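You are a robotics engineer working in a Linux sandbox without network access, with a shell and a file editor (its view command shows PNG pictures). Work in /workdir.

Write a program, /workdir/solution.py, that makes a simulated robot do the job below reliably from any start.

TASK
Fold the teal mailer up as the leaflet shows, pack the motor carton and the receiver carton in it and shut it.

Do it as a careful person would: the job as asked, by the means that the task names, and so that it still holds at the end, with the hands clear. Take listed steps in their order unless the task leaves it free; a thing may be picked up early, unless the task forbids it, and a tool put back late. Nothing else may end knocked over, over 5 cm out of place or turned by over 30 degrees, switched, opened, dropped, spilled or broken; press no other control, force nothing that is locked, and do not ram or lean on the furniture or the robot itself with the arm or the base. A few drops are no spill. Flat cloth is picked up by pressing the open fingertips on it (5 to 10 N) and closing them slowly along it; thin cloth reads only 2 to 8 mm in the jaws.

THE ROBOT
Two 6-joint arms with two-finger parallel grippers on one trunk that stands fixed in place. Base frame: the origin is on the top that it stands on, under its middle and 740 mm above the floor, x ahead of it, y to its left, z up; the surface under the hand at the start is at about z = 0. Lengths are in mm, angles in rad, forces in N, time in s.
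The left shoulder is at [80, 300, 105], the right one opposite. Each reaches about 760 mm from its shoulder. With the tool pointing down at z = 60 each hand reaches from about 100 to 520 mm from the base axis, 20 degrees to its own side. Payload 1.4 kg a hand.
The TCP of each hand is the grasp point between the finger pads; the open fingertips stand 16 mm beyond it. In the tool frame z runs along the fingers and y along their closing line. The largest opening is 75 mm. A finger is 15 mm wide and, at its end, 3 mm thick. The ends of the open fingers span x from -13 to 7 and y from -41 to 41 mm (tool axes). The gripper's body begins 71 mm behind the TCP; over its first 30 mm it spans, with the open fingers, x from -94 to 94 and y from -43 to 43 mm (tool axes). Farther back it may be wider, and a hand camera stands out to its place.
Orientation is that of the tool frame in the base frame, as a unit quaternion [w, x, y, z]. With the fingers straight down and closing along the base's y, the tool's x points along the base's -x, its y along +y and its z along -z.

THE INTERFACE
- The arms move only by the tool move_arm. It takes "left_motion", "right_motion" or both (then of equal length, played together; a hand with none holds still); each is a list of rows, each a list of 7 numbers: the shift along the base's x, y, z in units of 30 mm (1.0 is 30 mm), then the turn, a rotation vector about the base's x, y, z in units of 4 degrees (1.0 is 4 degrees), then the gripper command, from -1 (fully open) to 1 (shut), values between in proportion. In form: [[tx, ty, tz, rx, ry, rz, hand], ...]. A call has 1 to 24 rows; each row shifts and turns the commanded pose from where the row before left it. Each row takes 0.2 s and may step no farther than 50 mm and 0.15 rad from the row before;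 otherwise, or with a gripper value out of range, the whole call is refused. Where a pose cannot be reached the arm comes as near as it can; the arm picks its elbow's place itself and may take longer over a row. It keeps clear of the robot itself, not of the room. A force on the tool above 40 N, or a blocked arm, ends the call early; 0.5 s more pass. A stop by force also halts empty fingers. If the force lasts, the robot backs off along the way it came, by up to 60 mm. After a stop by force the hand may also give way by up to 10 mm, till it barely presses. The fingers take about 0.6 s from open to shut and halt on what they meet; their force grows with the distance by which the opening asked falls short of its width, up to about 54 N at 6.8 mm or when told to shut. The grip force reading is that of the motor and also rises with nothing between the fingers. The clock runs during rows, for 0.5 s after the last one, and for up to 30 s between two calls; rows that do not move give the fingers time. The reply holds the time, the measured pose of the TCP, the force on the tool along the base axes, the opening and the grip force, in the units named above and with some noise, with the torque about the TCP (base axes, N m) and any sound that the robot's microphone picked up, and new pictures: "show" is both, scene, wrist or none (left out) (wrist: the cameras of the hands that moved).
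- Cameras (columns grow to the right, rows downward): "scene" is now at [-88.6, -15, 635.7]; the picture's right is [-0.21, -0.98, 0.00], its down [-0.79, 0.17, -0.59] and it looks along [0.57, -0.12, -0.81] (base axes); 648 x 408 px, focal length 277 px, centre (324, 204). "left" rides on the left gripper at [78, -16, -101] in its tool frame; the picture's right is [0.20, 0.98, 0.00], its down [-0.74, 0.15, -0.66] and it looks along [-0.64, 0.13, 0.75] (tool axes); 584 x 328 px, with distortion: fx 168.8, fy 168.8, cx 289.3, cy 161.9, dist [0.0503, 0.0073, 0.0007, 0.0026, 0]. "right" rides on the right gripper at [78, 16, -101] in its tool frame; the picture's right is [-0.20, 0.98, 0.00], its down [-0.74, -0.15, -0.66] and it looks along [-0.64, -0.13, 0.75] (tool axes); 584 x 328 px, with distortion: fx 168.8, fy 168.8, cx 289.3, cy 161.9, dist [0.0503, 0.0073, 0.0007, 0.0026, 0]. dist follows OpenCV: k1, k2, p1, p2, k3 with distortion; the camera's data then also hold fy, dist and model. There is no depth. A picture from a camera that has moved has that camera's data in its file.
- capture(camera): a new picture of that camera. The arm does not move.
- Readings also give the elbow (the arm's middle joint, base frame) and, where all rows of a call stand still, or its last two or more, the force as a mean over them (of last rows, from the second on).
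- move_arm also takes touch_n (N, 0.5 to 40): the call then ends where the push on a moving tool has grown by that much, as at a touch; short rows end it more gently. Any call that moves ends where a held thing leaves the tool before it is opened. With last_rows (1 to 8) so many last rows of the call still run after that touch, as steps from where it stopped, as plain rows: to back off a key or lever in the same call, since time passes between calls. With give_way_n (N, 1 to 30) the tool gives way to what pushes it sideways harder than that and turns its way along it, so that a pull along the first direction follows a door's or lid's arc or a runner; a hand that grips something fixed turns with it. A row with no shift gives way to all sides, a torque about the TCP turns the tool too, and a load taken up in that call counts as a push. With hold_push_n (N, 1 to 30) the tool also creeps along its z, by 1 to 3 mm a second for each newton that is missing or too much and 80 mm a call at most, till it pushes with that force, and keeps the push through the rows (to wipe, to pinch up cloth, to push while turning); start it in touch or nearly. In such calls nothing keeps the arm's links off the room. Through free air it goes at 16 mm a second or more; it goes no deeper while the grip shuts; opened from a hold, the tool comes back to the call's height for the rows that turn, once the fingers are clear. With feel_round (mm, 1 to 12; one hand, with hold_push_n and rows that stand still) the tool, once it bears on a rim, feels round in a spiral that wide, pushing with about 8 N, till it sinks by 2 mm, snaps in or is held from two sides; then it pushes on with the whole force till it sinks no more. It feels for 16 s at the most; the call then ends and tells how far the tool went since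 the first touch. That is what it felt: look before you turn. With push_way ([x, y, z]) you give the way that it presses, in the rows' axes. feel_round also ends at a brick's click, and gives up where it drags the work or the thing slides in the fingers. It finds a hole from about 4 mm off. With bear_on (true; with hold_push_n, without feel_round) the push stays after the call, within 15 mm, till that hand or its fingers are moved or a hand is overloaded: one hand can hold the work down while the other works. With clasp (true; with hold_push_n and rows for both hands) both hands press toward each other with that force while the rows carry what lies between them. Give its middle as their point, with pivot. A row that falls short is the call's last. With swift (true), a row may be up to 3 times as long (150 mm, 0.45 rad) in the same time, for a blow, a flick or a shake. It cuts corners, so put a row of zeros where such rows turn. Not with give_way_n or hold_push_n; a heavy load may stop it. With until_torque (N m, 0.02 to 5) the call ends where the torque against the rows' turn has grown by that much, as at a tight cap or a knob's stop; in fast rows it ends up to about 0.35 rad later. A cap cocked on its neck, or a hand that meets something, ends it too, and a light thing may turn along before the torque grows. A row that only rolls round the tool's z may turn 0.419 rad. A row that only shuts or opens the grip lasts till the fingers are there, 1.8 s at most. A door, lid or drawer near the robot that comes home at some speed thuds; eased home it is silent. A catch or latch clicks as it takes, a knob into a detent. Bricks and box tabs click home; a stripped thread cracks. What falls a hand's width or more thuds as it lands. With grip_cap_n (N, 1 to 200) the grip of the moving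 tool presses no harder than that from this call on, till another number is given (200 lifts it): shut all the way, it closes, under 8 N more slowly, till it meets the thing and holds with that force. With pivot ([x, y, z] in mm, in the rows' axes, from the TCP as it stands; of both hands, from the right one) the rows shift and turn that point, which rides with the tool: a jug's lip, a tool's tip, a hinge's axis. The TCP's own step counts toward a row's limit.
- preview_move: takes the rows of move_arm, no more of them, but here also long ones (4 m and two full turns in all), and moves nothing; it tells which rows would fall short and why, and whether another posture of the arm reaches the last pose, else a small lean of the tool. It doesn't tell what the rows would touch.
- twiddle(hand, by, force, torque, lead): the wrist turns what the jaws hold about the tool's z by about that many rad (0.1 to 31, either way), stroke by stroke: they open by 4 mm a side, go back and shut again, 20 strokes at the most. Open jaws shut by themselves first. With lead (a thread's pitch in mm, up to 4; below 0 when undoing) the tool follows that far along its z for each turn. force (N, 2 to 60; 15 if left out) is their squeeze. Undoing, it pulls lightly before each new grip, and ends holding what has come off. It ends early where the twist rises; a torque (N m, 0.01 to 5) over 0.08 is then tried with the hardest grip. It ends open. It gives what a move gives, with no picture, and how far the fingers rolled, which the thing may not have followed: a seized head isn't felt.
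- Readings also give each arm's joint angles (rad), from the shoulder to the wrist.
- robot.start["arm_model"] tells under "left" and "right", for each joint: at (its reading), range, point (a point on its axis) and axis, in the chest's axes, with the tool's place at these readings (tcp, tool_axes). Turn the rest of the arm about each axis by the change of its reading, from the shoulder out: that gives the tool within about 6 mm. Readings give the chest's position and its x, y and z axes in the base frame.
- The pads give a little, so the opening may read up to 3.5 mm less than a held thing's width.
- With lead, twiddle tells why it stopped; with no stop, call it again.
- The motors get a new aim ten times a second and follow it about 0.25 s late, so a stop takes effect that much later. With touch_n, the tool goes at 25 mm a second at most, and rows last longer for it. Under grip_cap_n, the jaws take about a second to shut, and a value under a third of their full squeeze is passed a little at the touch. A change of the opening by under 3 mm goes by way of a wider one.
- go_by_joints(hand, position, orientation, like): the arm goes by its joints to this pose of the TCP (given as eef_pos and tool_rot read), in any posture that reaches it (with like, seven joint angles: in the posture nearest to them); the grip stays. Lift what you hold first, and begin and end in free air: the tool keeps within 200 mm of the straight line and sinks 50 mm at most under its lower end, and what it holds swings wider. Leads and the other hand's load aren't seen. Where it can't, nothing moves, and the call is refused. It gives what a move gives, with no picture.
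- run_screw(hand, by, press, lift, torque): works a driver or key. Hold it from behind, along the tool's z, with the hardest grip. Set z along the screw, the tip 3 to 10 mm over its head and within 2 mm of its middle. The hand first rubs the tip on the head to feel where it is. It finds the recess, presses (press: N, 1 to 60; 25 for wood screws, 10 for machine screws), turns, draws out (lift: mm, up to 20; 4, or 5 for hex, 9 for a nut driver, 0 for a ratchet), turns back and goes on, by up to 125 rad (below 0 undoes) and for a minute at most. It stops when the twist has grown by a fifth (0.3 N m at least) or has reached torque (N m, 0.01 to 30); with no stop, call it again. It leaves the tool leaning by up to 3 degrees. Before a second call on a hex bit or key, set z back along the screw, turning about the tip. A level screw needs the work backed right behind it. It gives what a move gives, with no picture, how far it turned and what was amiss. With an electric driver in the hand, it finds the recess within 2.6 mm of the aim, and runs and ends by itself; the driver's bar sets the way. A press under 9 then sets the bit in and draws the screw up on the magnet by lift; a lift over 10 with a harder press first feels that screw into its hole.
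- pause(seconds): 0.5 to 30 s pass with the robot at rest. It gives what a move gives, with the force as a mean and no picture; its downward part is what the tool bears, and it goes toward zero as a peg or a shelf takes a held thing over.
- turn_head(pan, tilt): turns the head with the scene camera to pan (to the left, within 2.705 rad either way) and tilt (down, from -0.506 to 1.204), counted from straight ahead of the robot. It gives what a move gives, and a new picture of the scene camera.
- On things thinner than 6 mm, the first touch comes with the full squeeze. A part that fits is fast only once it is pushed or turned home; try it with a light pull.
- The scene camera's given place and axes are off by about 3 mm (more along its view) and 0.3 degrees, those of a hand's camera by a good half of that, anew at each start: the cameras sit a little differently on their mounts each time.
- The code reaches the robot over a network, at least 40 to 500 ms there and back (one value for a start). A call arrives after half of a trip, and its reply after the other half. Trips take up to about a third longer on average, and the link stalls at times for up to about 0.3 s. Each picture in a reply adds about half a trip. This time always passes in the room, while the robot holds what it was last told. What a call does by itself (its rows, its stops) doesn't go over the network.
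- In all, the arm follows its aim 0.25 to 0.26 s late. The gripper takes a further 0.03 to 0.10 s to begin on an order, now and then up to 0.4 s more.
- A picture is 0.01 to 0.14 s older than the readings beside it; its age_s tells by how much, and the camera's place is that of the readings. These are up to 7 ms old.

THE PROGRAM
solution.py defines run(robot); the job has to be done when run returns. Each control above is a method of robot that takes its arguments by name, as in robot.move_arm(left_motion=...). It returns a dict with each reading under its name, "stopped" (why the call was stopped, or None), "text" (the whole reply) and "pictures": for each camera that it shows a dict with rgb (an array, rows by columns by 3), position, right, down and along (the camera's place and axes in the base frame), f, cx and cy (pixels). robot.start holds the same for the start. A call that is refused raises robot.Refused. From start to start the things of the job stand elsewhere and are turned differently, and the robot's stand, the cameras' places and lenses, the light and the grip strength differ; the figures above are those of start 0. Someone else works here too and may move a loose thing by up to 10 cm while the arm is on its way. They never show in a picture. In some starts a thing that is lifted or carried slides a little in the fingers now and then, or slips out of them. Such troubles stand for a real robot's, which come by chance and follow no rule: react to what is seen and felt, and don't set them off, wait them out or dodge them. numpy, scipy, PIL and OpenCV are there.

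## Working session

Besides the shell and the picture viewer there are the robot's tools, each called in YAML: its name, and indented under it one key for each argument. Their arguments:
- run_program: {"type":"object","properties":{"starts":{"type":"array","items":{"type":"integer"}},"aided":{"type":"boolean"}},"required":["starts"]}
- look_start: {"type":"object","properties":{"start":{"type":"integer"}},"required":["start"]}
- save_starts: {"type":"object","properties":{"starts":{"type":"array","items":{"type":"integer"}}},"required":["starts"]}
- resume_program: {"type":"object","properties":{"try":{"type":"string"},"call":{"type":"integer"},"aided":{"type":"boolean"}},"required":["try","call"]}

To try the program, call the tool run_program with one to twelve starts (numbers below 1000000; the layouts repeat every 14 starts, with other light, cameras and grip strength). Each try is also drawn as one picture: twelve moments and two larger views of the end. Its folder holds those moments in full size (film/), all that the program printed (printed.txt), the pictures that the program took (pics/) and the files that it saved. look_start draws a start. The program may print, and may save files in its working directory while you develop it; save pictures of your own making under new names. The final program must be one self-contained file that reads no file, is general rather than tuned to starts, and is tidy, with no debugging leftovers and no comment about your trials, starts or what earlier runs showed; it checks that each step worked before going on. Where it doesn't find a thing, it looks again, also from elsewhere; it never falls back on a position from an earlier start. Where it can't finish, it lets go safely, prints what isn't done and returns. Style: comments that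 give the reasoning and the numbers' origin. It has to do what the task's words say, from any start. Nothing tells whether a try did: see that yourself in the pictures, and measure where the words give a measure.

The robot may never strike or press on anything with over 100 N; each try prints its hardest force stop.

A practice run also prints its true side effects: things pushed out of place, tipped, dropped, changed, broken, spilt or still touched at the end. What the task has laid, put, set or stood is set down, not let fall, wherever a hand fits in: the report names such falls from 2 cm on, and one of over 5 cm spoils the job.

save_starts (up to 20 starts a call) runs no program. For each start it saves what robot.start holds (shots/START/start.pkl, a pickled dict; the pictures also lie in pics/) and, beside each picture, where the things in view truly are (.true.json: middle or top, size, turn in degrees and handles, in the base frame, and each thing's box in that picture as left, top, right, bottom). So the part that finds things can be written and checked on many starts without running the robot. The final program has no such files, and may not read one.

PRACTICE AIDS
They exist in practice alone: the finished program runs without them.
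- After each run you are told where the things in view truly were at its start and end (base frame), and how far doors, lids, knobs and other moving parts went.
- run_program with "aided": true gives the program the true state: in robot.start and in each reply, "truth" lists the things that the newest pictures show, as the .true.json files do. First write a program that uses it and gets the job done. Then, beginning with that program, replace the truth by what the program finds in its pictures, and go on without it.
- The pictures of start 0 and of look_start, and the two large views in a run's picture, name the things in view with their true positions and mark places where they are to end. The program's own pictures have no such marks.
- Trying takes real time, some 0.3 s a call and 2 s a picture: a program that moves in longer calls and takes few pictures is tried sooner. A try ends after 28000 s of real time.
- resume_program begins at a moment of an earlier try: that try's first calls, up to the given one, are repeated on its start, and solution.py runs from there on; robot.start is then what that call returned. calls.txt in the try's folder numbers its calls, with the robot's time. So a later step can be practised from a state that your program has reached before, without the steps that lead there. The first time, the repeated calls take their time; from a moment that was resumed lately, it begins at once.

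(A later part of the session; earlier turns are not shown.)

```bash
cd /workdir; ls; ls dev src; cat src/a_core.py
```

```text
__pycache__
dev
pics
runs
shots
solution.py
src
start0
tmp
dev:
base.py
c1.py
c2.py
c3.py
devkit.py
e1.py
e2.py
e3.py
e4.py
fake.py
flat.py
j1.py
kin.py
l.sh
m1.py
m2.py
mk.sh
mont.py
ops.py
rect.py
rs.py
sim.py
t.py
t1.py
x1.py

src:
a_core.py
import re

import cv2
import numpy as np
from scipy.ndimage import map_coordinates
from scipy.optimize import least_squares
from scipy.spatial.transform import Rotation

HANDS = ("left", "right")
OTHER = {"left": "right", "right": "left"}
SIGN = {"left": 1, "right": -1}
UP = np.array([0.0, 0.0, 1.0])


class GiveUp(Exception):
    """A step could not be completed."""


class Setback(GiveUp):
    """One attempt at a step went wrong."""


# --------------------------------------------------------------------------- geometry

def unit(v):
    v = np.asarray(v, float)
    return v / np.linalg.norm(v)


def turn(v):
    """Rotation matrix of a rotation vector (rad)."""
    x, y, z = v
    a = np.sqrt(x * x + y * y + z * z)
    K = np.array([[0, -z, y], [z, 0, -x], [-y, x, 0]], float)
    if a < 1e-9:
        return np.eye(3) + K
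    return np.eye(3) + np.sin(a) / a * K + (1 - np.cos(a)) / a ** 2 * K @ K


def turn_deg(axis, angle):
    return turn(np.asarray(axis, float) * np.radians(angle))


def turn_between(A, B):
    """Rotation vector that takes the axes A to the axes B."""
    return Rotation.from_matrix(B @ A.T).as_rotvec()


def shift_between(a, b):
    """Shift and turn from one pose (place, axes) to another."""
    return np.r_[b[0] - a[0], turn_between(a[1], b[1])]


def orthonormal(M):
    U, _, V = np.linalg.svd(M)
    return U @ V


def sind(a):
    return np.sin(np.radians(a))


def cosd(a):
    return np.cos(np.radians(a))


def wrap(a):
    return (a + 180) % 360 - 180


def attitude(cam, roll=0, pitch=0):
    """Tool axes for a hand that points down.

    cam is the bearing of the hand's camera side (the tool's x, the straight side of the fingers).
    pitch leans the hand's top toward that side; roll then leans it toward the bearing cam - 90.
    The closing line stays in the upright plane square to cam.
    """
    down = np.diag([1.0, -1.0, -1.0])
    return turn_deg(UP, cam) @ turn_deg([1, 0, 0], roll) @ turn_deg([0, 1, 0], pitch) @ down


class Way:
    """A way point: the place midway between the fingertips, the tool's axes, the opening, and the
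    force that the tips are to press with. What is None stays as it was."""

    def __init__(self, tip=None, R=None, width=None, force=None):
        self.tip = None if tip is None else np.asarray(tip, float)
        self.R = R
        self.width = width
        self.force = None if force is None else np.asarray(force, float)

    def after(self, last):
        pick = lambda a, b: b if a is None else a
        return Way(pick(self.tip, last.tip), pick(self.R, last.R),
                   pick(self.width, last.width), pick(self.force, last.force))


# --------------------------------------------------------------------------- arms

TIP = 16.0                      # fingertips beyond the TCP
OPEN = 75.0
JOINTS = [0, 1, 3, 4, 5, 6]     # the third of the seven readings is a dummy
# Joint stiffness (N m/rad) and the lag that friction causes (rad), both from the difference
# between commanded and measured joint angles under known loads and in free motion.
STIFFNESS = np.array([80.0, 80.0, 80.0, 10.0, 10.0, 10.0])
FRICTION_LAG = np.radians([0.25, 0.6, 0.65, 0.65, 0.5, 0.3])


class Arm:
    """One arm's kinematics. The true joint angles are the readings plus `offset`."""

    def __init__(self, model, chest):
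        self.at = np.array(model["at"])[JOINTS]
        self.limits = np.array(model["range"])[JOINTS]
        self.points = np.array(model["point"])[JOINTS] + chest
        self.axes = np.array([unit(a) for a in np.array(model["axis"])[JOINTS]])
        self.tcp = np.array(model["tcp"]) + chest
        self.R = orthonormal(np.array(model["tool_axes"]).T)
        self.offset = np.zeros(6)

    def chain(self, q):
        """TCP, tool axes, and each joint's point and axis at the joint angles q."""
        R, t = np.eye(3), np.zeros(3)
        points, axes = np.empty((6, 3)), np.empty((6, 3))
        for i in range(6):
            points[i], axes[i] = R @ self.points[i] + t, R @ self.axes[i]
            R = R @ turn(self.axes[i] * (q[i] - self.at[i]))
            t = points[i] - R @ self.points[i]
        return R @ self.tcp + t, R @ self.R, points, axes

    def pose(self, q):
        return self.chain(q)[:2]

    def solve(self, p, R, q, margin=None):
        """Joint angles for a TCP pose, starting from q, and the error left (mm; 150 mm a rad).
        With a margin the readings stay that far within their limits."""
        q = np.array(q, float)
        for _ in range(50):
            now, R_now, points, axes = self.chain(q)
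            error = np.r_[p - now, 150 * turn_between(R_now, R)]
            if np.abs(error).max() < 0.02:
                break
            J = np.vstack([np.cross(axes, now - points).T, 150 * axes.T])
            step = np.linalg.solve(J.T @ J + 25 * np.eye(6), J.T @ error)
            q = q + step * min(1, 0.4 / np.abs(step).max())
            if margin is not None:
                q = np.clip(q, self.limits[:, 0] + self.offset + margin, self.limits[:, 1] + self.offset - margin)
        return q, np.linalg.norm(error)

    def levers(self, q):
        """Joint torque (N m) for each newton at the fingertips: 6 x 3."""
        p, R, points, axes = self.chain(q)
        return np.cross(axes, p + TIP * R[:, 2] - points) / 1000


class Hands:
    """Moves the fingertips along way points in true coordinates.

    The joints are soft, so each row's command is the wanted posture plus what friction and the
    wanted contact force will take away from it.
    """

    def __init__(self, robot):
        self.robot = robot
        self.reading = dict(robot.start)
        chest = np.array(self.reading["chest position"])
        self.arm = {h: Arm(robot.start["arm_model"][h], chest) for h in HANDS}
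        self.command = {h: self.read_pose(h) for h in HANDS}
        self.heading = {h: np.zeros(6) for h in HANDS}      # each joint's last direction, -1 to 1
        self.goal = {h: Way(self.tip(h), self.pose(h)[1], OPEN, np.zeros(3)) for h in HANDS}

    def joints(self, h):
        return np.array(self.reading[h + "_joint angles"])[JOINTS]

    def read_pose(self, h):
        w, x, y, z = self.reading[h + "_tool_rot"]
        return np.array(self.reading[h + "_eef_pos"]), Rotation.from_quat([x, y, z, w]).as_matrix()

    def fine_joints(self, h):
        """The pose reading has more digits than the joint readings."""
        return self.arm[h].solve(*self.read_pose(h), self.joints(h))[0]

    def pose(self, h):
        return self.arm[h].pose(self.fine_joints(h) + self.arm[h].offset)

    def tip(self, h):
        p, R = self.pose(h)
        return p + TIP * R[:, 2]

    def width(self, h):
        return self.reading[h + "_width"]

    def force(self, h):
        """The force that the fingertips exert, from how far the joints lag behind their command."""
        arm, q = self.arm[h], self.fine_joints(h)
        lag = arm.solve(*self.command[h], q)[0] - q - self.heading[h] * FRICTION_LAG
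        doubt = STIFFNESS * FRICTION_LAG
        return np.linalg.lstsq(arm.levers(q) / doubt[:, None], STIFFNESS * lag / doubt, rcond=None)[0]

    def take(self, reply):
        self.reading.update(reply)
        return reply

    def plan(self, h, ways, step):
        """Cuts the way into rows. Each is (commanded pose, goal, joint headings)."""
        arm, last, heading = self.arm[h], self.goal[h], self.heading[h]
        q = arm.solve(last.tip - TIP * last.R[:, 2], last.R, self.joints(h) + arm.offset, 0.02)[0]
        rows = []
        for way in ways:
            way = way.after(last)
            spin = turn_between(last.R, way.R)
            count = int(np.ceil(max(1e-6, np.linalg.norm(way.tip - last.tip) / step,
                                    np.linalg.norm(spin) / min(0.115, 0.012 * step),
                                    np.linalg.norm(way.force - last.force) / 4)))
            for k in np.arange(1, count + 1) / count:
                goal = Way(last.tip + k * (way.tip - last.tip), turn(k * spin) @ last.R, way.width,
                           last.force + k * (way.force - last.force))
                before = q
                q, miss = arm.solve(goal.tip - TIP * goal.R[:, 2], goal.R, q, 0.02)
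                if miss > 1:
                    self.out_of_reach(h, goal, miss, q)
                heading = np.clip(heading + (q - before) / np.radians(0.05), -1, 1)
                aim = q - arm.offset + heading * FRICTION_LAG + arm.levers(q) @ goal.force / STIFFNESS
                aim = np.clip(aim, arm.limits[:, 0] + 0.003, arm.limits[:, 1] - 0.003)
                rows.append((arm.pose(aim), goal, heading))
            last = way
        return rows

    def out_of_reach(self, h, goal, miss, q):
        pass

    def go(self, moves, step=35, rest=0, **options):
        """moves maps each hand to a way point or a list of them; step is mm a row (0.2 s)."""
        plans = {h: self.plan(h, w if isinstance(w, list) else [w], step) for h, w in moves.items()}
        rows = [{h: plan[min(i, len(plan) - 1)] for h, plan in plans.items()}
                for i in range(max(map(len, plans.values())) + rest)]
        while rows:
            rows = self.split(rows)
            rows = rows[self.send(rows[:24], options):]

    def split(self, rows):
        """The interface allows 50 mm and 0.15 rad a row; longer ones are cut up."""
        short, last = [], dict(self.command)
        for row in rows:
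            steps = {h: shift_between(last[h], row[h][0]) for h in row}
            parts = int(np.ceil(max(max(np.linalg.norm(s[:3]) / 49, np.linalg.norm(s[3:]) / 0.147, 1e-6)
                                    for s in steps.values())))
            for k in np.arange(1, parts + 1) / parts:
                short.append({h: ((last[h][0] + k * s[:3], turn(k * s[3:]) @ last[h][1]), *row[h][1:])
                              for h, s in steps.items()})
            last.update({h: row[h][0] for h in row})
        return short

    def send(self, rows, options):
        """Plays the rows in one call and tells how many of them ran."""
        motion = {}
        for h in rows[0]:
            poses = [self.command[h]] + [row[h][0] for row in rows]
            steps = [shift_between(a, b) for a, b in zip(poses, poses[1:])]
            motion[h + "_motion"] = [[*map(float, s[:3] / 30), *map(float, np.degrees(s[3:]) / 4),
                                      float(1 - 2 * row[h][1].width / OPEN)] for s, row in zip(steps, rows)]
        reply = self.take(self.robot.move_arm(**motion, **options))
        stopped = re.search(r"stopped in row (\d+)", reply["text"])
        done = int(stopped.group(1)) if stopped else len(rows)
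        for h in rows[0]:
            self.command[h], self.goal[h], self.heading[h] = rows[done - 1][h]
        if stopped or any("out of reach" in key for key in reply):
            # A stop sets the commanded poses of both hands to the measured ones.
            self.command = {h: self.read_pose(h) for h in HANDS}
            # Card between open fingers counts as held, and losing touch with it as a slip.
            if "left the tool" in reply["text"]:
                return done - 1
            for h in HANDS:
                self.heading[h] = np.zeros(6)
                self.goal[h] = Way(self.tip(h), self.pose(h)[1], self.goal[h].width, np.zeros(3))
            raise Setback(reply["stopped"] or "a pose was out of reach")
        return done


class Frame:
    """The mailer's frame as one hand sees it: origin under the middle of the base, u toward the
    lid, v toward that hand's own side, z up. Both hands can so share one description of a move."""

    def __init__(self, place, hand):
        self.origin = np.array([place[0], place[1], 0.0])
        self.yaw, self.sign = place[2], SIGN[hand]
        self.axes = turn_deg(UP, self.yaw) @ np.diag([1.0, self.sign, 1.0])

    def point(self, p):
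        return self.origin + self.axes @ np.asarray(p, float)

    def local(self, p):
        return self.axes.T @ (p - self.origin)

    def way(self, p, pose, width, force=(0, 0, 0), finger=None):
        """pose is (cam, roll, pitch) or the tool's axes. With finger, p is the tip of the finger
        that lies toward that direction."""
        R = attitude(*pose) if len(np.shape(pose)) == 1 else pose
        R = self.axes @ R @ np.diag([1.0, self.sign, 1.0])
        tip = self.point(p)
        if finger is not None:
            tip = tip - np.sign(R[:, 1] @ self.axes @ finger) * width / 2 * R[:, 1]
        return Way(tip, R, width, self.axes @ np.asarray(force, float))
```

```bash
cd /workdir/dev; cat ops.py; cat m2.py; cat devkit.py
```

```text
def arc(hinge,r,a,off=0):
    """point at distance r along a panel that has turned by a from the direction +1, off toward its outside"""
    return np.array([hinge+r*cosd(a)+off*sind(a),1.5+r*sind(a)-off*cosd(a)])
def ramp(a,xs,ys): return np.array([np.interp(a,xs,y) for y in np.array(ys,float).T]) if np.ndim(ys)>1 else np.interp(a,xs,ys)
HOME=(235,-20,0); QUARTER=(245,-40,90)
STATION=dict(left=(250,-70,-14),right=(252,-5,8))
class Job:
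    def __init__(s,H): s.H=H; s.held=False
    def f(s,h,spin=0): return Frame(s.H.place+[0,0,spin],h)
    def park(s,hands=HANDS,width=0):
        s.H.go({h:Frame(HOME,h).way((-20,235,110),(150,20,10),width) for h in hands})
    def press(s,f,h,p,pose,N,high=70):
        H=s.H
        H.go({h:[f.way((p[0],p[1],high),pose,0),f.way((p[0],p[1],14),pose,0)]},step=25)
        H.go({h:[f.way((p[0],p[1],4),pose,0),f.way((p[0],p[1],4),pose,0,(0,0,-N))]},step=6,rest=1)
    def release(s,h,high=70):
        g=s.H.goal[h]; s.H.go({h:[Way(force=(0,0,0)),Way(g.tip*[1,1,0]+[0,0,high])]},step=20)
    def stroke(s,spin,shift,r=92,u=10,N=7,step=6,mu=0.5):
        H=s.H; c0=s.f('left').point([u,0,0])
        def pos(h,k):
            a=90*SIGN[h]+spin*(k-.5); return c0+k*np.r_[shift,0]+r*np.array([cosd(a),sind(a),0])
        def at(h,k,z,F=0,drag=0):
            p=pos(h,k); w=Frame((p[0],p[1],0),h).way((0,0,z),(180,16,0),0,(0,0,-F))
            w.force=w.force+drag*F*unit(pos(h,k+.01)-p); return w
        H.go({h:at(h,0,30) for h in HANDS})
        H.go({h:[at(h,0,8),at(h,0,4,N)] for h in HANDS},step=12,rest=1)
        H.go({h:[at(h,k,4,N,mu) for k in np.linspace(0,1,7)[1:]] for h in HANDS},step=step,rest=1)
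        H.go({h:[at(h,1,4),at(h,1,30)] for h in HANDS},step=15)
    def drag(s,goal):
        H=s.H
        for _ in range(8):
            left=wrap(goal[2]-H.place[2]); d=np.array(goal[:2])-H.place[:2]; H.report()
            if abs(left)<8 and np.linalg.norm(d)<15: return
            n=max(1,abs(left)/45)
            s.stroke(np.clip(left/0.8,-70,70),d/n)
    def flick(s,h,f,hinge,length,u,top,crease=0.19,push=14):
        """f: a frame whose +v points from the hinge to the free edge"""
        H=s.H; edge=hinge+length; lift=crease/length*1000
        W=lambda v,z,F=(0,0,0):f.way((u,v+1,z),(180,0,0),0,F)
        H.go({h:[W(edge+14,60),W(edge+12,8)]},step=25)
        H.go({h:[W(edge+10,0,(0,0,-4)),W(edge,0,(0,-2,-4)),W(edge,0,(0,-push,-4))]},step=4,rest=1)
        def A(a): T=lift*min(1,a/18); return W(*arc(hinge,length,a,1.5),(0,-push*cosd(a)-T*sind(a),-push*sind(a)+T*cosd(a)))
        H.go({h:[A(a) for a in np.linspace(0,top,7)]},step=3)
        H.go({h:[A(top*.6),W(*arc(hinge,length,top*.5,1.5),(0,-3,0)),W(edge+15,25)]},step=10)
    def front_wall(s,h='right',peak=160):
        H=s.H; o=OTHER[h]; f=s.f(h,-90); g=s.f(o,-90)
        if not s.held: s.press(g,o,(0,20),(180,25,0),14)
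        H.go({o:Way(force=(0,0,-27))}); s.flick(h,f,49,60.5,-20,34)
        f=s.f(h,-90); a0=H.angles()['front']
        if a0<6: raise GiveUp('flick')
        R=lambda a:(180,ramp(a,[30,100,160],[55,45,25]),0)
        def W(a,off=3,F=0):
            v,z=arc(49,48,a,off)
            return f.way((-22,v,max(z,3.5)),R(a),0,np.array([0,-sind(a),cosd(a)])*F)
        H.go({h:[f.way((-22,125,25),R(0),0),f.way((-22,120,3.5),R(0),0,(0,0,-1))]},step=12,rest=1)
        H.go({h:f.way((-22,97,3.5),R(0),0,(0,-3,-1))},step=5,rest=1)
        for b0,b1 in ((10,60),(60,90),(90,120),(120,135),(135,150),(150,165)):
            H.go({h:[W(a,F=3) for a in np.linspace(b0,b1,int((b1-b0)/7)+1)]},step=12,rest=1)
        H.look()
        H.go({h:[W(a) for a in np.linspace(165,60,8)]+[Way(W(60,20).tip+[0,0,50])]},step=20)
        s.release(o); s.park(); H.report()
    def swing(s,h,goal):
        H=s.H; a=H.angles()['front']; f=s.f(h); p0=H.place.copy()
        u,z=arc(49,35,a); R=attitude(90 if h=='left' else 90)
        W=lambda f,dz,w:f.way((-u if w else -49,25,z+dz),attitude(90,0,10),w)
        H.go({h:[W(f,60,40),W(f,0,40)]},step=20)
        H.go({h:W(f,0,0)},step=3,rest=3)
        d=np.array(goal)-p0; d[2]=wrap(d[2])
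        H.go({h:[W(Frame(p0+k*d,h),0,0) for k in np.linspace(0,1,8)]},step=15,rest=1)
        H.go({h:Way(width=40)},rest=3); H.go({h:W(Frame(goal,h),60,40)}); H.report()
    def back_wall(s,h,peak=158):
        H=s.H; f=s.f(h); o=OTHER[h]; g=s.f(o)
        s.press(g,o,(-8,55),(90,0,33),18,90)
        H.go({h:[f.way((222,130,60),(180,64,5),0),f.way((222,105,-25),(180,64,0),0),f.way((222,35,-38),(180,64,0),0)]},step=25)
        def W(a):
            u,z=arc(49,173,a,ramp(a,[0,60,90,130],[30,20,8,3]))
            return f.way((u,ramp(a,[60,90],[35,42]),z),(180,ramp(a,[0,20,90,150],[64,68,55,30]),ramp(a,[80,120],[0,-10])),0)
        def P(a,F=0,off=3):
            u,z=arc(49,50,a,off); return f.way((u,35,z),(180,35,-5),0,(-F*sind(a),0,F*cosd(a)))
        H.go({h:[W(a) for a in np.linspace(0,76,10)]},step=25,rest=1); H.look()
        H.go({h:[W(a) for a in np.linspace(76,32,6)]},step=25)
        s.release(o,40); H.go({o:g.way((0,137,50),(180,28,0),0)}); s.press(g,o,(0,137),(180,28,0),20,40)
        H.go({h:[W(a) for a in np.linspace(32,130,13)]},step=25,rest=1); H.look()
        H.go({h:[P(130,2,6),P(140,4)]},step=15,rest=1)
        H.go({h:[P(150,5),P(peak,9)]},step=6,rest=1); H.look()
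        H.go({h:[P(a) for a in np.linspace(150,85,6)]+[P(85,0,15),Way(P(85,0,15).tip+f.axes@[20,130,20])]},step=20)
        s.release(o); s.park()
    def grip_way(s,f,a,w,dz=0,N=0):
        return f.way(fold((-84,48,1.5),front=a)+[0,0,dz],(90,a-90,22),w,(0,0,-N))
    def hold_front(s,h,N=10,goal=None,upright=None):
        H=s.H; f=s.f(h); a=s.angle('front'); goal=goal or STATION[OTHER[h]]
        H.go({h:[s.grip_way(f,a,36,60),s.grip_way(f,a,36)]},step=25)
        H.go({h:s.grip_way(f,a,0)},rest=2); f=Frame(goal,h); s.grip=(f,a)
        a=upright or a; H.go({h:[s.grip_way(f,a,0),s.grip_way(f,a,0,0,N)]},step=15,rest=1); H.look()
    def let_go(s,h):
        H=s.H; H.go({h:[Way(force=(0,0,0)),Way(width=36),Way(width=36),Way(H.goal[h].tip+[0,0,60])]},step=25)
    def angle(s,n):
        return s.H.angles()[n] if s.H.sim else {short(k):t['now'] for k,t in s.H.truth.items() if 'now' in t and k.startswith('teal')}[n]
    def back_ear(s,h,peak=156):
        H=s.H; f=s.f(h); a=s.angle('back')
        def W(e,r=35):
            return f.way(fold((49+ramp(e,[-20,20,90,150],[16,12,10,14]),79.7+r,-4),ear=e,back=a),(180,ramp(e,[60,150],[48,40]),ramp(e,[0,70],[12,34])),0)
        H.go({h:[Way(W(-35).tip+f.axes@[0,50,40],W(-35).R,0),W(-35)]},step=25)
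        H.go({h:[W(e) for e in np.linspace(-20,peak,15)]},step=12,rest=1); H.look()
        H.go({h:[W(e) for e in np.linspace(peak,70,6)]+[f.way((15,135,55),(180,35,15),0)]},step=20)
    def front_ear(s,h,peak=156):
        H=s.H; f=s.f(h); a=s.angle('front')
        def W(e,r=33):
            return f.way(fold((-83,79.7+r,-4),ear=e,front=a),(180,ramp(e,[0,90],[15,22]),ramp(e,[60,140],[8,0])),0)
        H.go({h:[Way(W(0).tip+f.axes@[20,25,40],W(0).R,0),Way(W(-50).tip+f.axes@[0,10,40]),W(-50)]},step=25)
        H.go({h:[W(e) for e in np.linspace(-35,peak,15)]},step=12,rest=1); H.look()
        H.go({h:[W(e) for e in np.linspace(peak,70,6)]+[Way(W(70).tip+f.axes@[0,40,40])]},step=20)
    def side(s,h,u=-10,pitch=26):
        H=s.H; o=OTHER[h]; f=s.f(h); g,a=s.grip
        H.go({o:s.grip_way(g,a,0,28),h:f.way((u,240,30),(180,55,0),0)},step=25)
        H.go({h:[f.way((u,228,4),(180,55,0),0),f.way((u,190,4),(180,55,0),0)]},step=12,rest=1); H.look()
        def A(b): return f.way(fold((u,190,-3),outer=b),(180,ramp(b,[30,90],[55,60]),ramp(b,[10,60],[0,pitch])),0)
        H.go({o:[s.grip_way(g,a,0),s.grip_way(g,a,0,0,12)],h:A(8)},step=12,rest=1)
        H.go({h:[A(b) for b in np.linspace(8,90,9)]},step=18,rest=1); H.look()
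        def N(t,w=None):
            p=fold((u,193,-.5),inner=max(t-90,min(t/2,7)),top=t-max(t-90,min(t/2,7)),outer=90)
            roll=ramp(t,[45,70,90,120,150,170],[60,47,35,20,6,0])
            if w is None: w=min(OPEN,(85.5-p[1])/cosd(roll)) if t>45 else OPEN
            return f.way(p,(180,roll,pitch),w,finger=(0,-1,1))
        H.go({h:[N(5,w) for w in np.linspace(0,75,11)]},step=12)
        H.go({h:[N(t) for t in (15,30,45,60,72)]},step=10,rest=1); H.look()
        H.go({h:[N(t) for t in (84,96,108,120)]},step=6,rest=1); H.look()
        s.let_go(o); s.park([o])
        H.go({h:[N(t) for t in (130,140,150,160,170)]},step=5,rest=1); H.look()
        s.seat(h,f,u,pitch)
    def seat(s,h,f,u,pitch):
        H=s.H; P=(180,0,pitch); u=u+4
        for w in(9.1,8.5,9.5):
            H.go({h:f.way((u,80,28),P,w)},step=5,rest=2); t=H.reading.get('text','')
            H.go({h:[f.way((u,80,26),P,w,(0,0,-6)),f.way((u,80,12),P,w,(0,0,-8))]},step=2.5,rest=1); t+=H.reading.get('text',''); log('grip',H.reading.get(h+'_grip_force'))
            H.go({h:Way(force=(0,0,0))},rest=1); v=f.local(H.tip(h))[1]
            if 'click' in t or H.sim: break
            H.go({h:[Way(width=15),f.way((u,80,28),P,15)]},step=8)
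        H.go({h:[Way(width=30),Way(width=30),f.way((u-10,v,80),P,30)]},step=20)
        H.go({h:[Way(width=0),f.way((-5,v-3,72),(180,10,pitch),0),f.way((-5,v-3,65),(180,10,pitch),0),f.way((-5,v-3,64),(180,10,pitch),0,(0,0,-16))]},step=6,rest=2)
        s.release(h,90); s.park([h]); H.look()
CREASE=dict(front=((-49,0),(0,1,0)),back=((49,0),(0,-1,0)),lid=((110,0),(0,-1,0)),tuck=((203.5,0),(0,-1,0)),ear=((0,79.7),(1,0,0)),outer=((0,83.3),(1,0,0)),top=((0,144.3),(1,0,0)),inner=((0,151),(1,0,0)),wing=((0,71.4),(1,0,0)))
def fold(p,**angles):
    for n,a in angles.items():
        c=np.array([*CREASE[n][0],1.5]); p=c+turn_deg(CREASE[n][1],a)@(p-c)
    return p
def leaning(cam,toward,angle): return turn_deg([-sind(toward),cosd(toward),0],angle)@attitude(cam)
def axes(z,x):
    z=unit(z); x=unit(np.array(x,float)-z*(z@x)); return np.array([x,np.cross(z,x),z]).T
def spin(**angles):
    R=np.eye(3)
    for n,a in angles.items(): R=turn_deg(CREASE[n][1],a)@R
    return R
def reseat(s,h,w=9.1,u=-15):
    H=s.H; f=s.f(h)
    H.go({h:[f.way((u-10,78,85),(180,0,15),36),f.way((u,78,28),(180,0,15),36)]},step=20)
    H.go({h:f.way((u,80,28),(180,0,15),w)},step=5,rest=3)
    H.go({h:[f.way((u,80,26),(180,0,15),w,(0,0,-6)),f.way((u,80,12),(180,0,15),w,(0,0,-8))]},step=2.5,rest=1); log('grip',H.reading.get(h+'_grip_force'))
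    H.go({h:Way(force=(0,0,0))},rest=1); t=f.local(H.tip(h))
    H.go({h:[Way(width=30),Way(width=30),f.way((u-10,t[1],80),(180,0,15),30)]},step=20); s.park([h])
def side_on(tilt): return axes((-sind(tilt),-cosd(tilt),0),(-1,0,0))
def tuck(s,h,peak=170,tilt=55,hold=24,b=85,l=10):
    H=s.H; f=s.f(h); o=OTHER[h]; g=s.f(o); b0=s.angle('back'); l0=s.angle('lid'); r=46
    def G(w,b=b0,l=l0,out=0):
        A=dict(lid=l,back=b)
        return g.way(fold((152+out*sind(hold),63+out*cosd(hold),1.5),**A),spin(**A)@side_on(hold),w)
    A=dict(lid=l,back=b)
    def W(a,out=0,w=None,behind=0):
        off=1.5+3*max(cosd(a),0); n=r*sind(a)-off*cosd(a); F=0
        if w is None:
            w=60 if a<100 else min(60,n+ramp(a,[100,130],[12,1.5])); F=3.3*(behind==0)
        return f.way(fold((203.5+r*cosd(a)+off*sind(a)+out,10+out,1.5+n-behind+ramp(a,[0,30,90,130],[0,12,8,0])),**A),spin(**A)@side_on(tilt),w,spin(**A)@[-F*sind(a),0,F*max(cosd(a),0)],finger=(-1,0,0))
    H.go({o:[G(55,out=80),G(55)]},step=25)
    H.go({o:G(0)},rest=2)
    H.go({o:G(0,b,l)},step=12,rest=1)
    H.go({h:[Way(W(0,behind=20).tip+f.axes@[0,110,0],W(0).R,60),W(0,behind=20)]},step=25)
    H.go({h:[W(a) for a in np.linspace(0,110,10)]},step=12,rest=1); H.look()
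    H.go({h:[W(a) for a in np.linspace(110,peak,8)]},step=8,rest=2); H.look()
    H.go({h:[W(a,w=72) for a in np.linspace(peak-20,85,4)]+[W(85,out=20,w=72),Way(W(85,out=20,w=72).tip+f.axes@[0,110,0])]},step=15)
    H.go({o:[G(0,75,3),G(55,75,3),G(55,75,3),G(55,75,3,80)]},step=15)
def wing(s,h,peak=165,b=90,tilt=24):
    H=s.H; f=s.f(h); r=40; b0=s.angle('back')
    def W(a,b=b,out=0,w=None):
        off=1.5+3*max(cosd(a),0); n=r*sind(a)-off*cosd(a)
        F=0
        if w is None: w=60 if a<100 else min(60,n+ramp(a,[100,130],[12,1.5])); F=2.4*(b>80)
        return f.way(fold((154,71.4+r*cosd(a)+off*sind(a)+out,1.5+n+ramp(a,[0,30,90,130],[0,8,5,0])),back=b),spin(back=90)@side_on(tilt),w,(-F*max(cosd(a),0),-F*sind(a),0),finger=(-1,0,0))
    H.go({h:[W(0,b0-12,60),W(0,b0-12)]},step=25)
    H.go({h:[W(0,x) for x in np.linspace(b0-12,b,4)]+[W(a) for a in np.linspace(0,100,9)]},step=12,rest=1)
    H.go({h:[W(a) for a in np.linspace(100,peak,8)]},step=8,rest=2); H.look()
    H.go({h:[W(a,w=72) for a in np.linspace(peak-20,85,4)]+[W(85,out=70,w=72)]},step=15)
Job.reseat=reseat; Job.tuck=tuck; Job.wing=wing
TRAY=dict(lid=0,front=82,back=64,**{s+n:90 for s in 'LR' for n in('fe','be','out','top','in')})
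def walls(J):
    J.back_wall('right'); J.t0=J.H.reading['t']
    for h in('right','left'):
        J.hold_front(OTHER[h]); J.back_ear(h); J.front_ear(h); J.side(h)
def run(robot):
    H=DevHands(robot,DQ6,('032_start6',43)); J=Job(H)
    try: walls(J)
    except GiveUp as e: log('GIVEUP',e)
def test():
    S=Sim(place=HOME,edge=400,angles=dict(front=84)); H=DevHands(S); J=Job(H)
    try:
        J.park(); walls(J)
    except GiveUp as e: log('GIVEUP',e)
    S.film(np.linspace(J.t0+2,J.t0+54,12),[(150,30)],c=(280,-40,110),sc=0.8)
import pickle, time, os
np.set_printoptions(precision=1,suppress=True,linewidth=200)
DQ6={'left':[0.9,-0.3,0.6,-1.9,1.2,4.2],'right':[0.1,-0.1,0.1,0,0.1,-0.55]}
LOG=[None]; VERB=[2]
def log(*a):
    if LOG[0] is None: LOG[0]=open('log.txt','w')
    print(*a,file=LOG[0],flush=True)
def short(n):
    n=n[12:]
    for a,b in(('left ','L'),('right ','R'),('inner wall','in'),('outer wall','out'),('wall top','top'),('front ear','fe'),('back ear','be'),('lid wing','wing'),('tuck flap','tuck'),(' wall',''),(' ','')): n=n.replace(a,b)
    return n
class DevHands(Hands):
    def __init__(s,robot,dq=None,resume=None):
        s.sim=type(robot).__name__=='Sim'; s.n=0; s.truth={}; s.hist=[]; s.place=np.zeros(3); s.extra={}
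        if resume:
            am,hist=pickle.load(open(f'/workdir/runs/{resume[0]}/hist.pkl','rb')); robot.start['arm_model']=am
            s.hist=[e for e in hist if e['n']<=resume[1]]; e=s.hist[-1]
            for k,v in e['r'].items(): robot.start.setdefault(k,v)
        Hands.__init__(s,robot); s.am=robot.start['arm_model']
        if dq:
            for h in HANDS: s.arm[h].offset=np.radians(dq[h]); s.goal[h]=Way(s.tip(h),s.pose(h)[1],OPEN,np.zeros(3))
        if resume:
            s.n=e['n']; s.command=dict(e['command']); s.heading=dict(e['heading']); s.goal={h:Way(*g) for h,g in e['goal'].items()}; s.truth=dict(e['truth']); s.extra=e.get('extra',{})
            for h in HANDS: s.arm[h].offset=e['offset'][h]
        s.note(robot.start)
    def note(s,r):
        for t in r.get('truth',[]): s.truth[t['name']]=dict(t,n=s.n)
        if s.sim: s.place=s.robot.place()[0]
        elif 'teal mailer' in s.truth: m=s.truth['teal mailer']; s.place=np.array([*m['centre'][:2],wrap(m['yaw']+90)])
    def take(s,r):
        s.n+=1; s.note(r); Hands.take(s,r); s.last=r
        if r.get('pictures'): pickle.dump(dict(r=r,truth=s.truth,n=s.n),open(f'look{s.n:03d}.pkl','wb'))
        if not s.sim:
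            ex=[l for l in r['text'].split('\n') if l and not any(k in l.split(':')[0] for k in('left_','right_','chest','head pan','allow a turn','pictures','taken','truth','so far')) and not l.startswith('t:')]
            if ex: log('  TEXT',ex)
        return r
    def keep(s):
        if s.sim: return
        if s.hist and s.hist[-1]['n']==s.n: s.hist.pop()
        s.hist.append(dict(n=s.n,command=dict(s.command),heading=dict(s.heading),goal={h:(g.tip,g.R,g.width,g.force) for h,g in s.goal.items()},truth=dict(s.truth),offset={h:s.arm[h].offset.copy() for h in HANDS},extra=pickle.loads(pickle.dumps(s.extra)),r={k:v for k,v in s.reading.items() if k not in('pictures','arm_model')}))
        pickle.dump((s.am,s.hist),open('hist.pkl','wb'))
    def out_of_reach(s,h,goal,miss,q):
        if getattr(s,'un',None)!=(s.n,h): log('  UNREACH',h,goal.tip,round(miss,1),np.round(q,2).tolist())
        s.un=(s.n,h)
        if miss>12: raise GiveUp('unreachable')
    def send(s,rows,options):
        for h in rows[0]:
            a=s.arm[h]; q=s.joints(h); ey=0; j3=0
            for r in rows:
                g=r[h][1]; q=a.solve(g.tip-TIP*g.R[:,2],g.R,q)[0]; ey=max(ey,a.chain(q)[2][2][1]); j3=max(j3,q[2])
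            if ey>345 or j3>2.88: log('  ELBOW',h,round(ey),round(j3,2))
            if ey>358 and not s.sim: raise GiveUp('elbow')
        try: return Hands.send(s,rows,options)
        finally: s.keep()
    def go(s,moves,step=35,rest=0,**o):
        ok=Hands.go(s,moves,step,rest,**o)
        if VERB[0]>1:
          for h in moves:
            f=Frame(s.place,h); t=s.tip(h)
            log(f"#{s.n} t{s.reading['t']:.1f}",h[0],f.local(t),'err',f.axes.T@(t-s.goal[h].tip),'F',f.axes.T@s.force(h),'w',s.width(h))
        if VERB[0]>1: s.report()
        return ok
    def angles(s):
        if s.sim: return s.robot.angles()
        return {short(n):t['now'] for n,t in sorted(s.truth.items()) if 'now' in t and n.startswith('teal') and t['n']==s.n}
    def report(s):
        tilt=s.robot.place()[1] if s.sim else s.truth['teal mailer']['tilt']
        x=''
        if s.sim: x='| '+' '.join(f'{k}:{v:.0f}' for k,v in s.robot.touch.items()); s.robot.touch={}
        A=s.angles(); old=s.__dict__.setdefault('old',{}); A={n:a for n,a in A.items() if abs(a-old.get(n,0))>1.5}; old.update(A); t=f"{s.place} tilt {tilt:.0f} "+' '.join(f'{n}={a:.0f}' for n,a in A.items())
        if t!=getattr(s,'said',0) or len(x)>2: log('    ',t,x)
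        s.said=t
    def look(s,c='scene'):
        if not s.sim: s.take(s.robot.capture(camera=c)); s.keep(); s.report()
    def head(s,pan,tilt): s.take(s.robot.turn_head(pan=pan,tilt=tilt)); s.keep()
```

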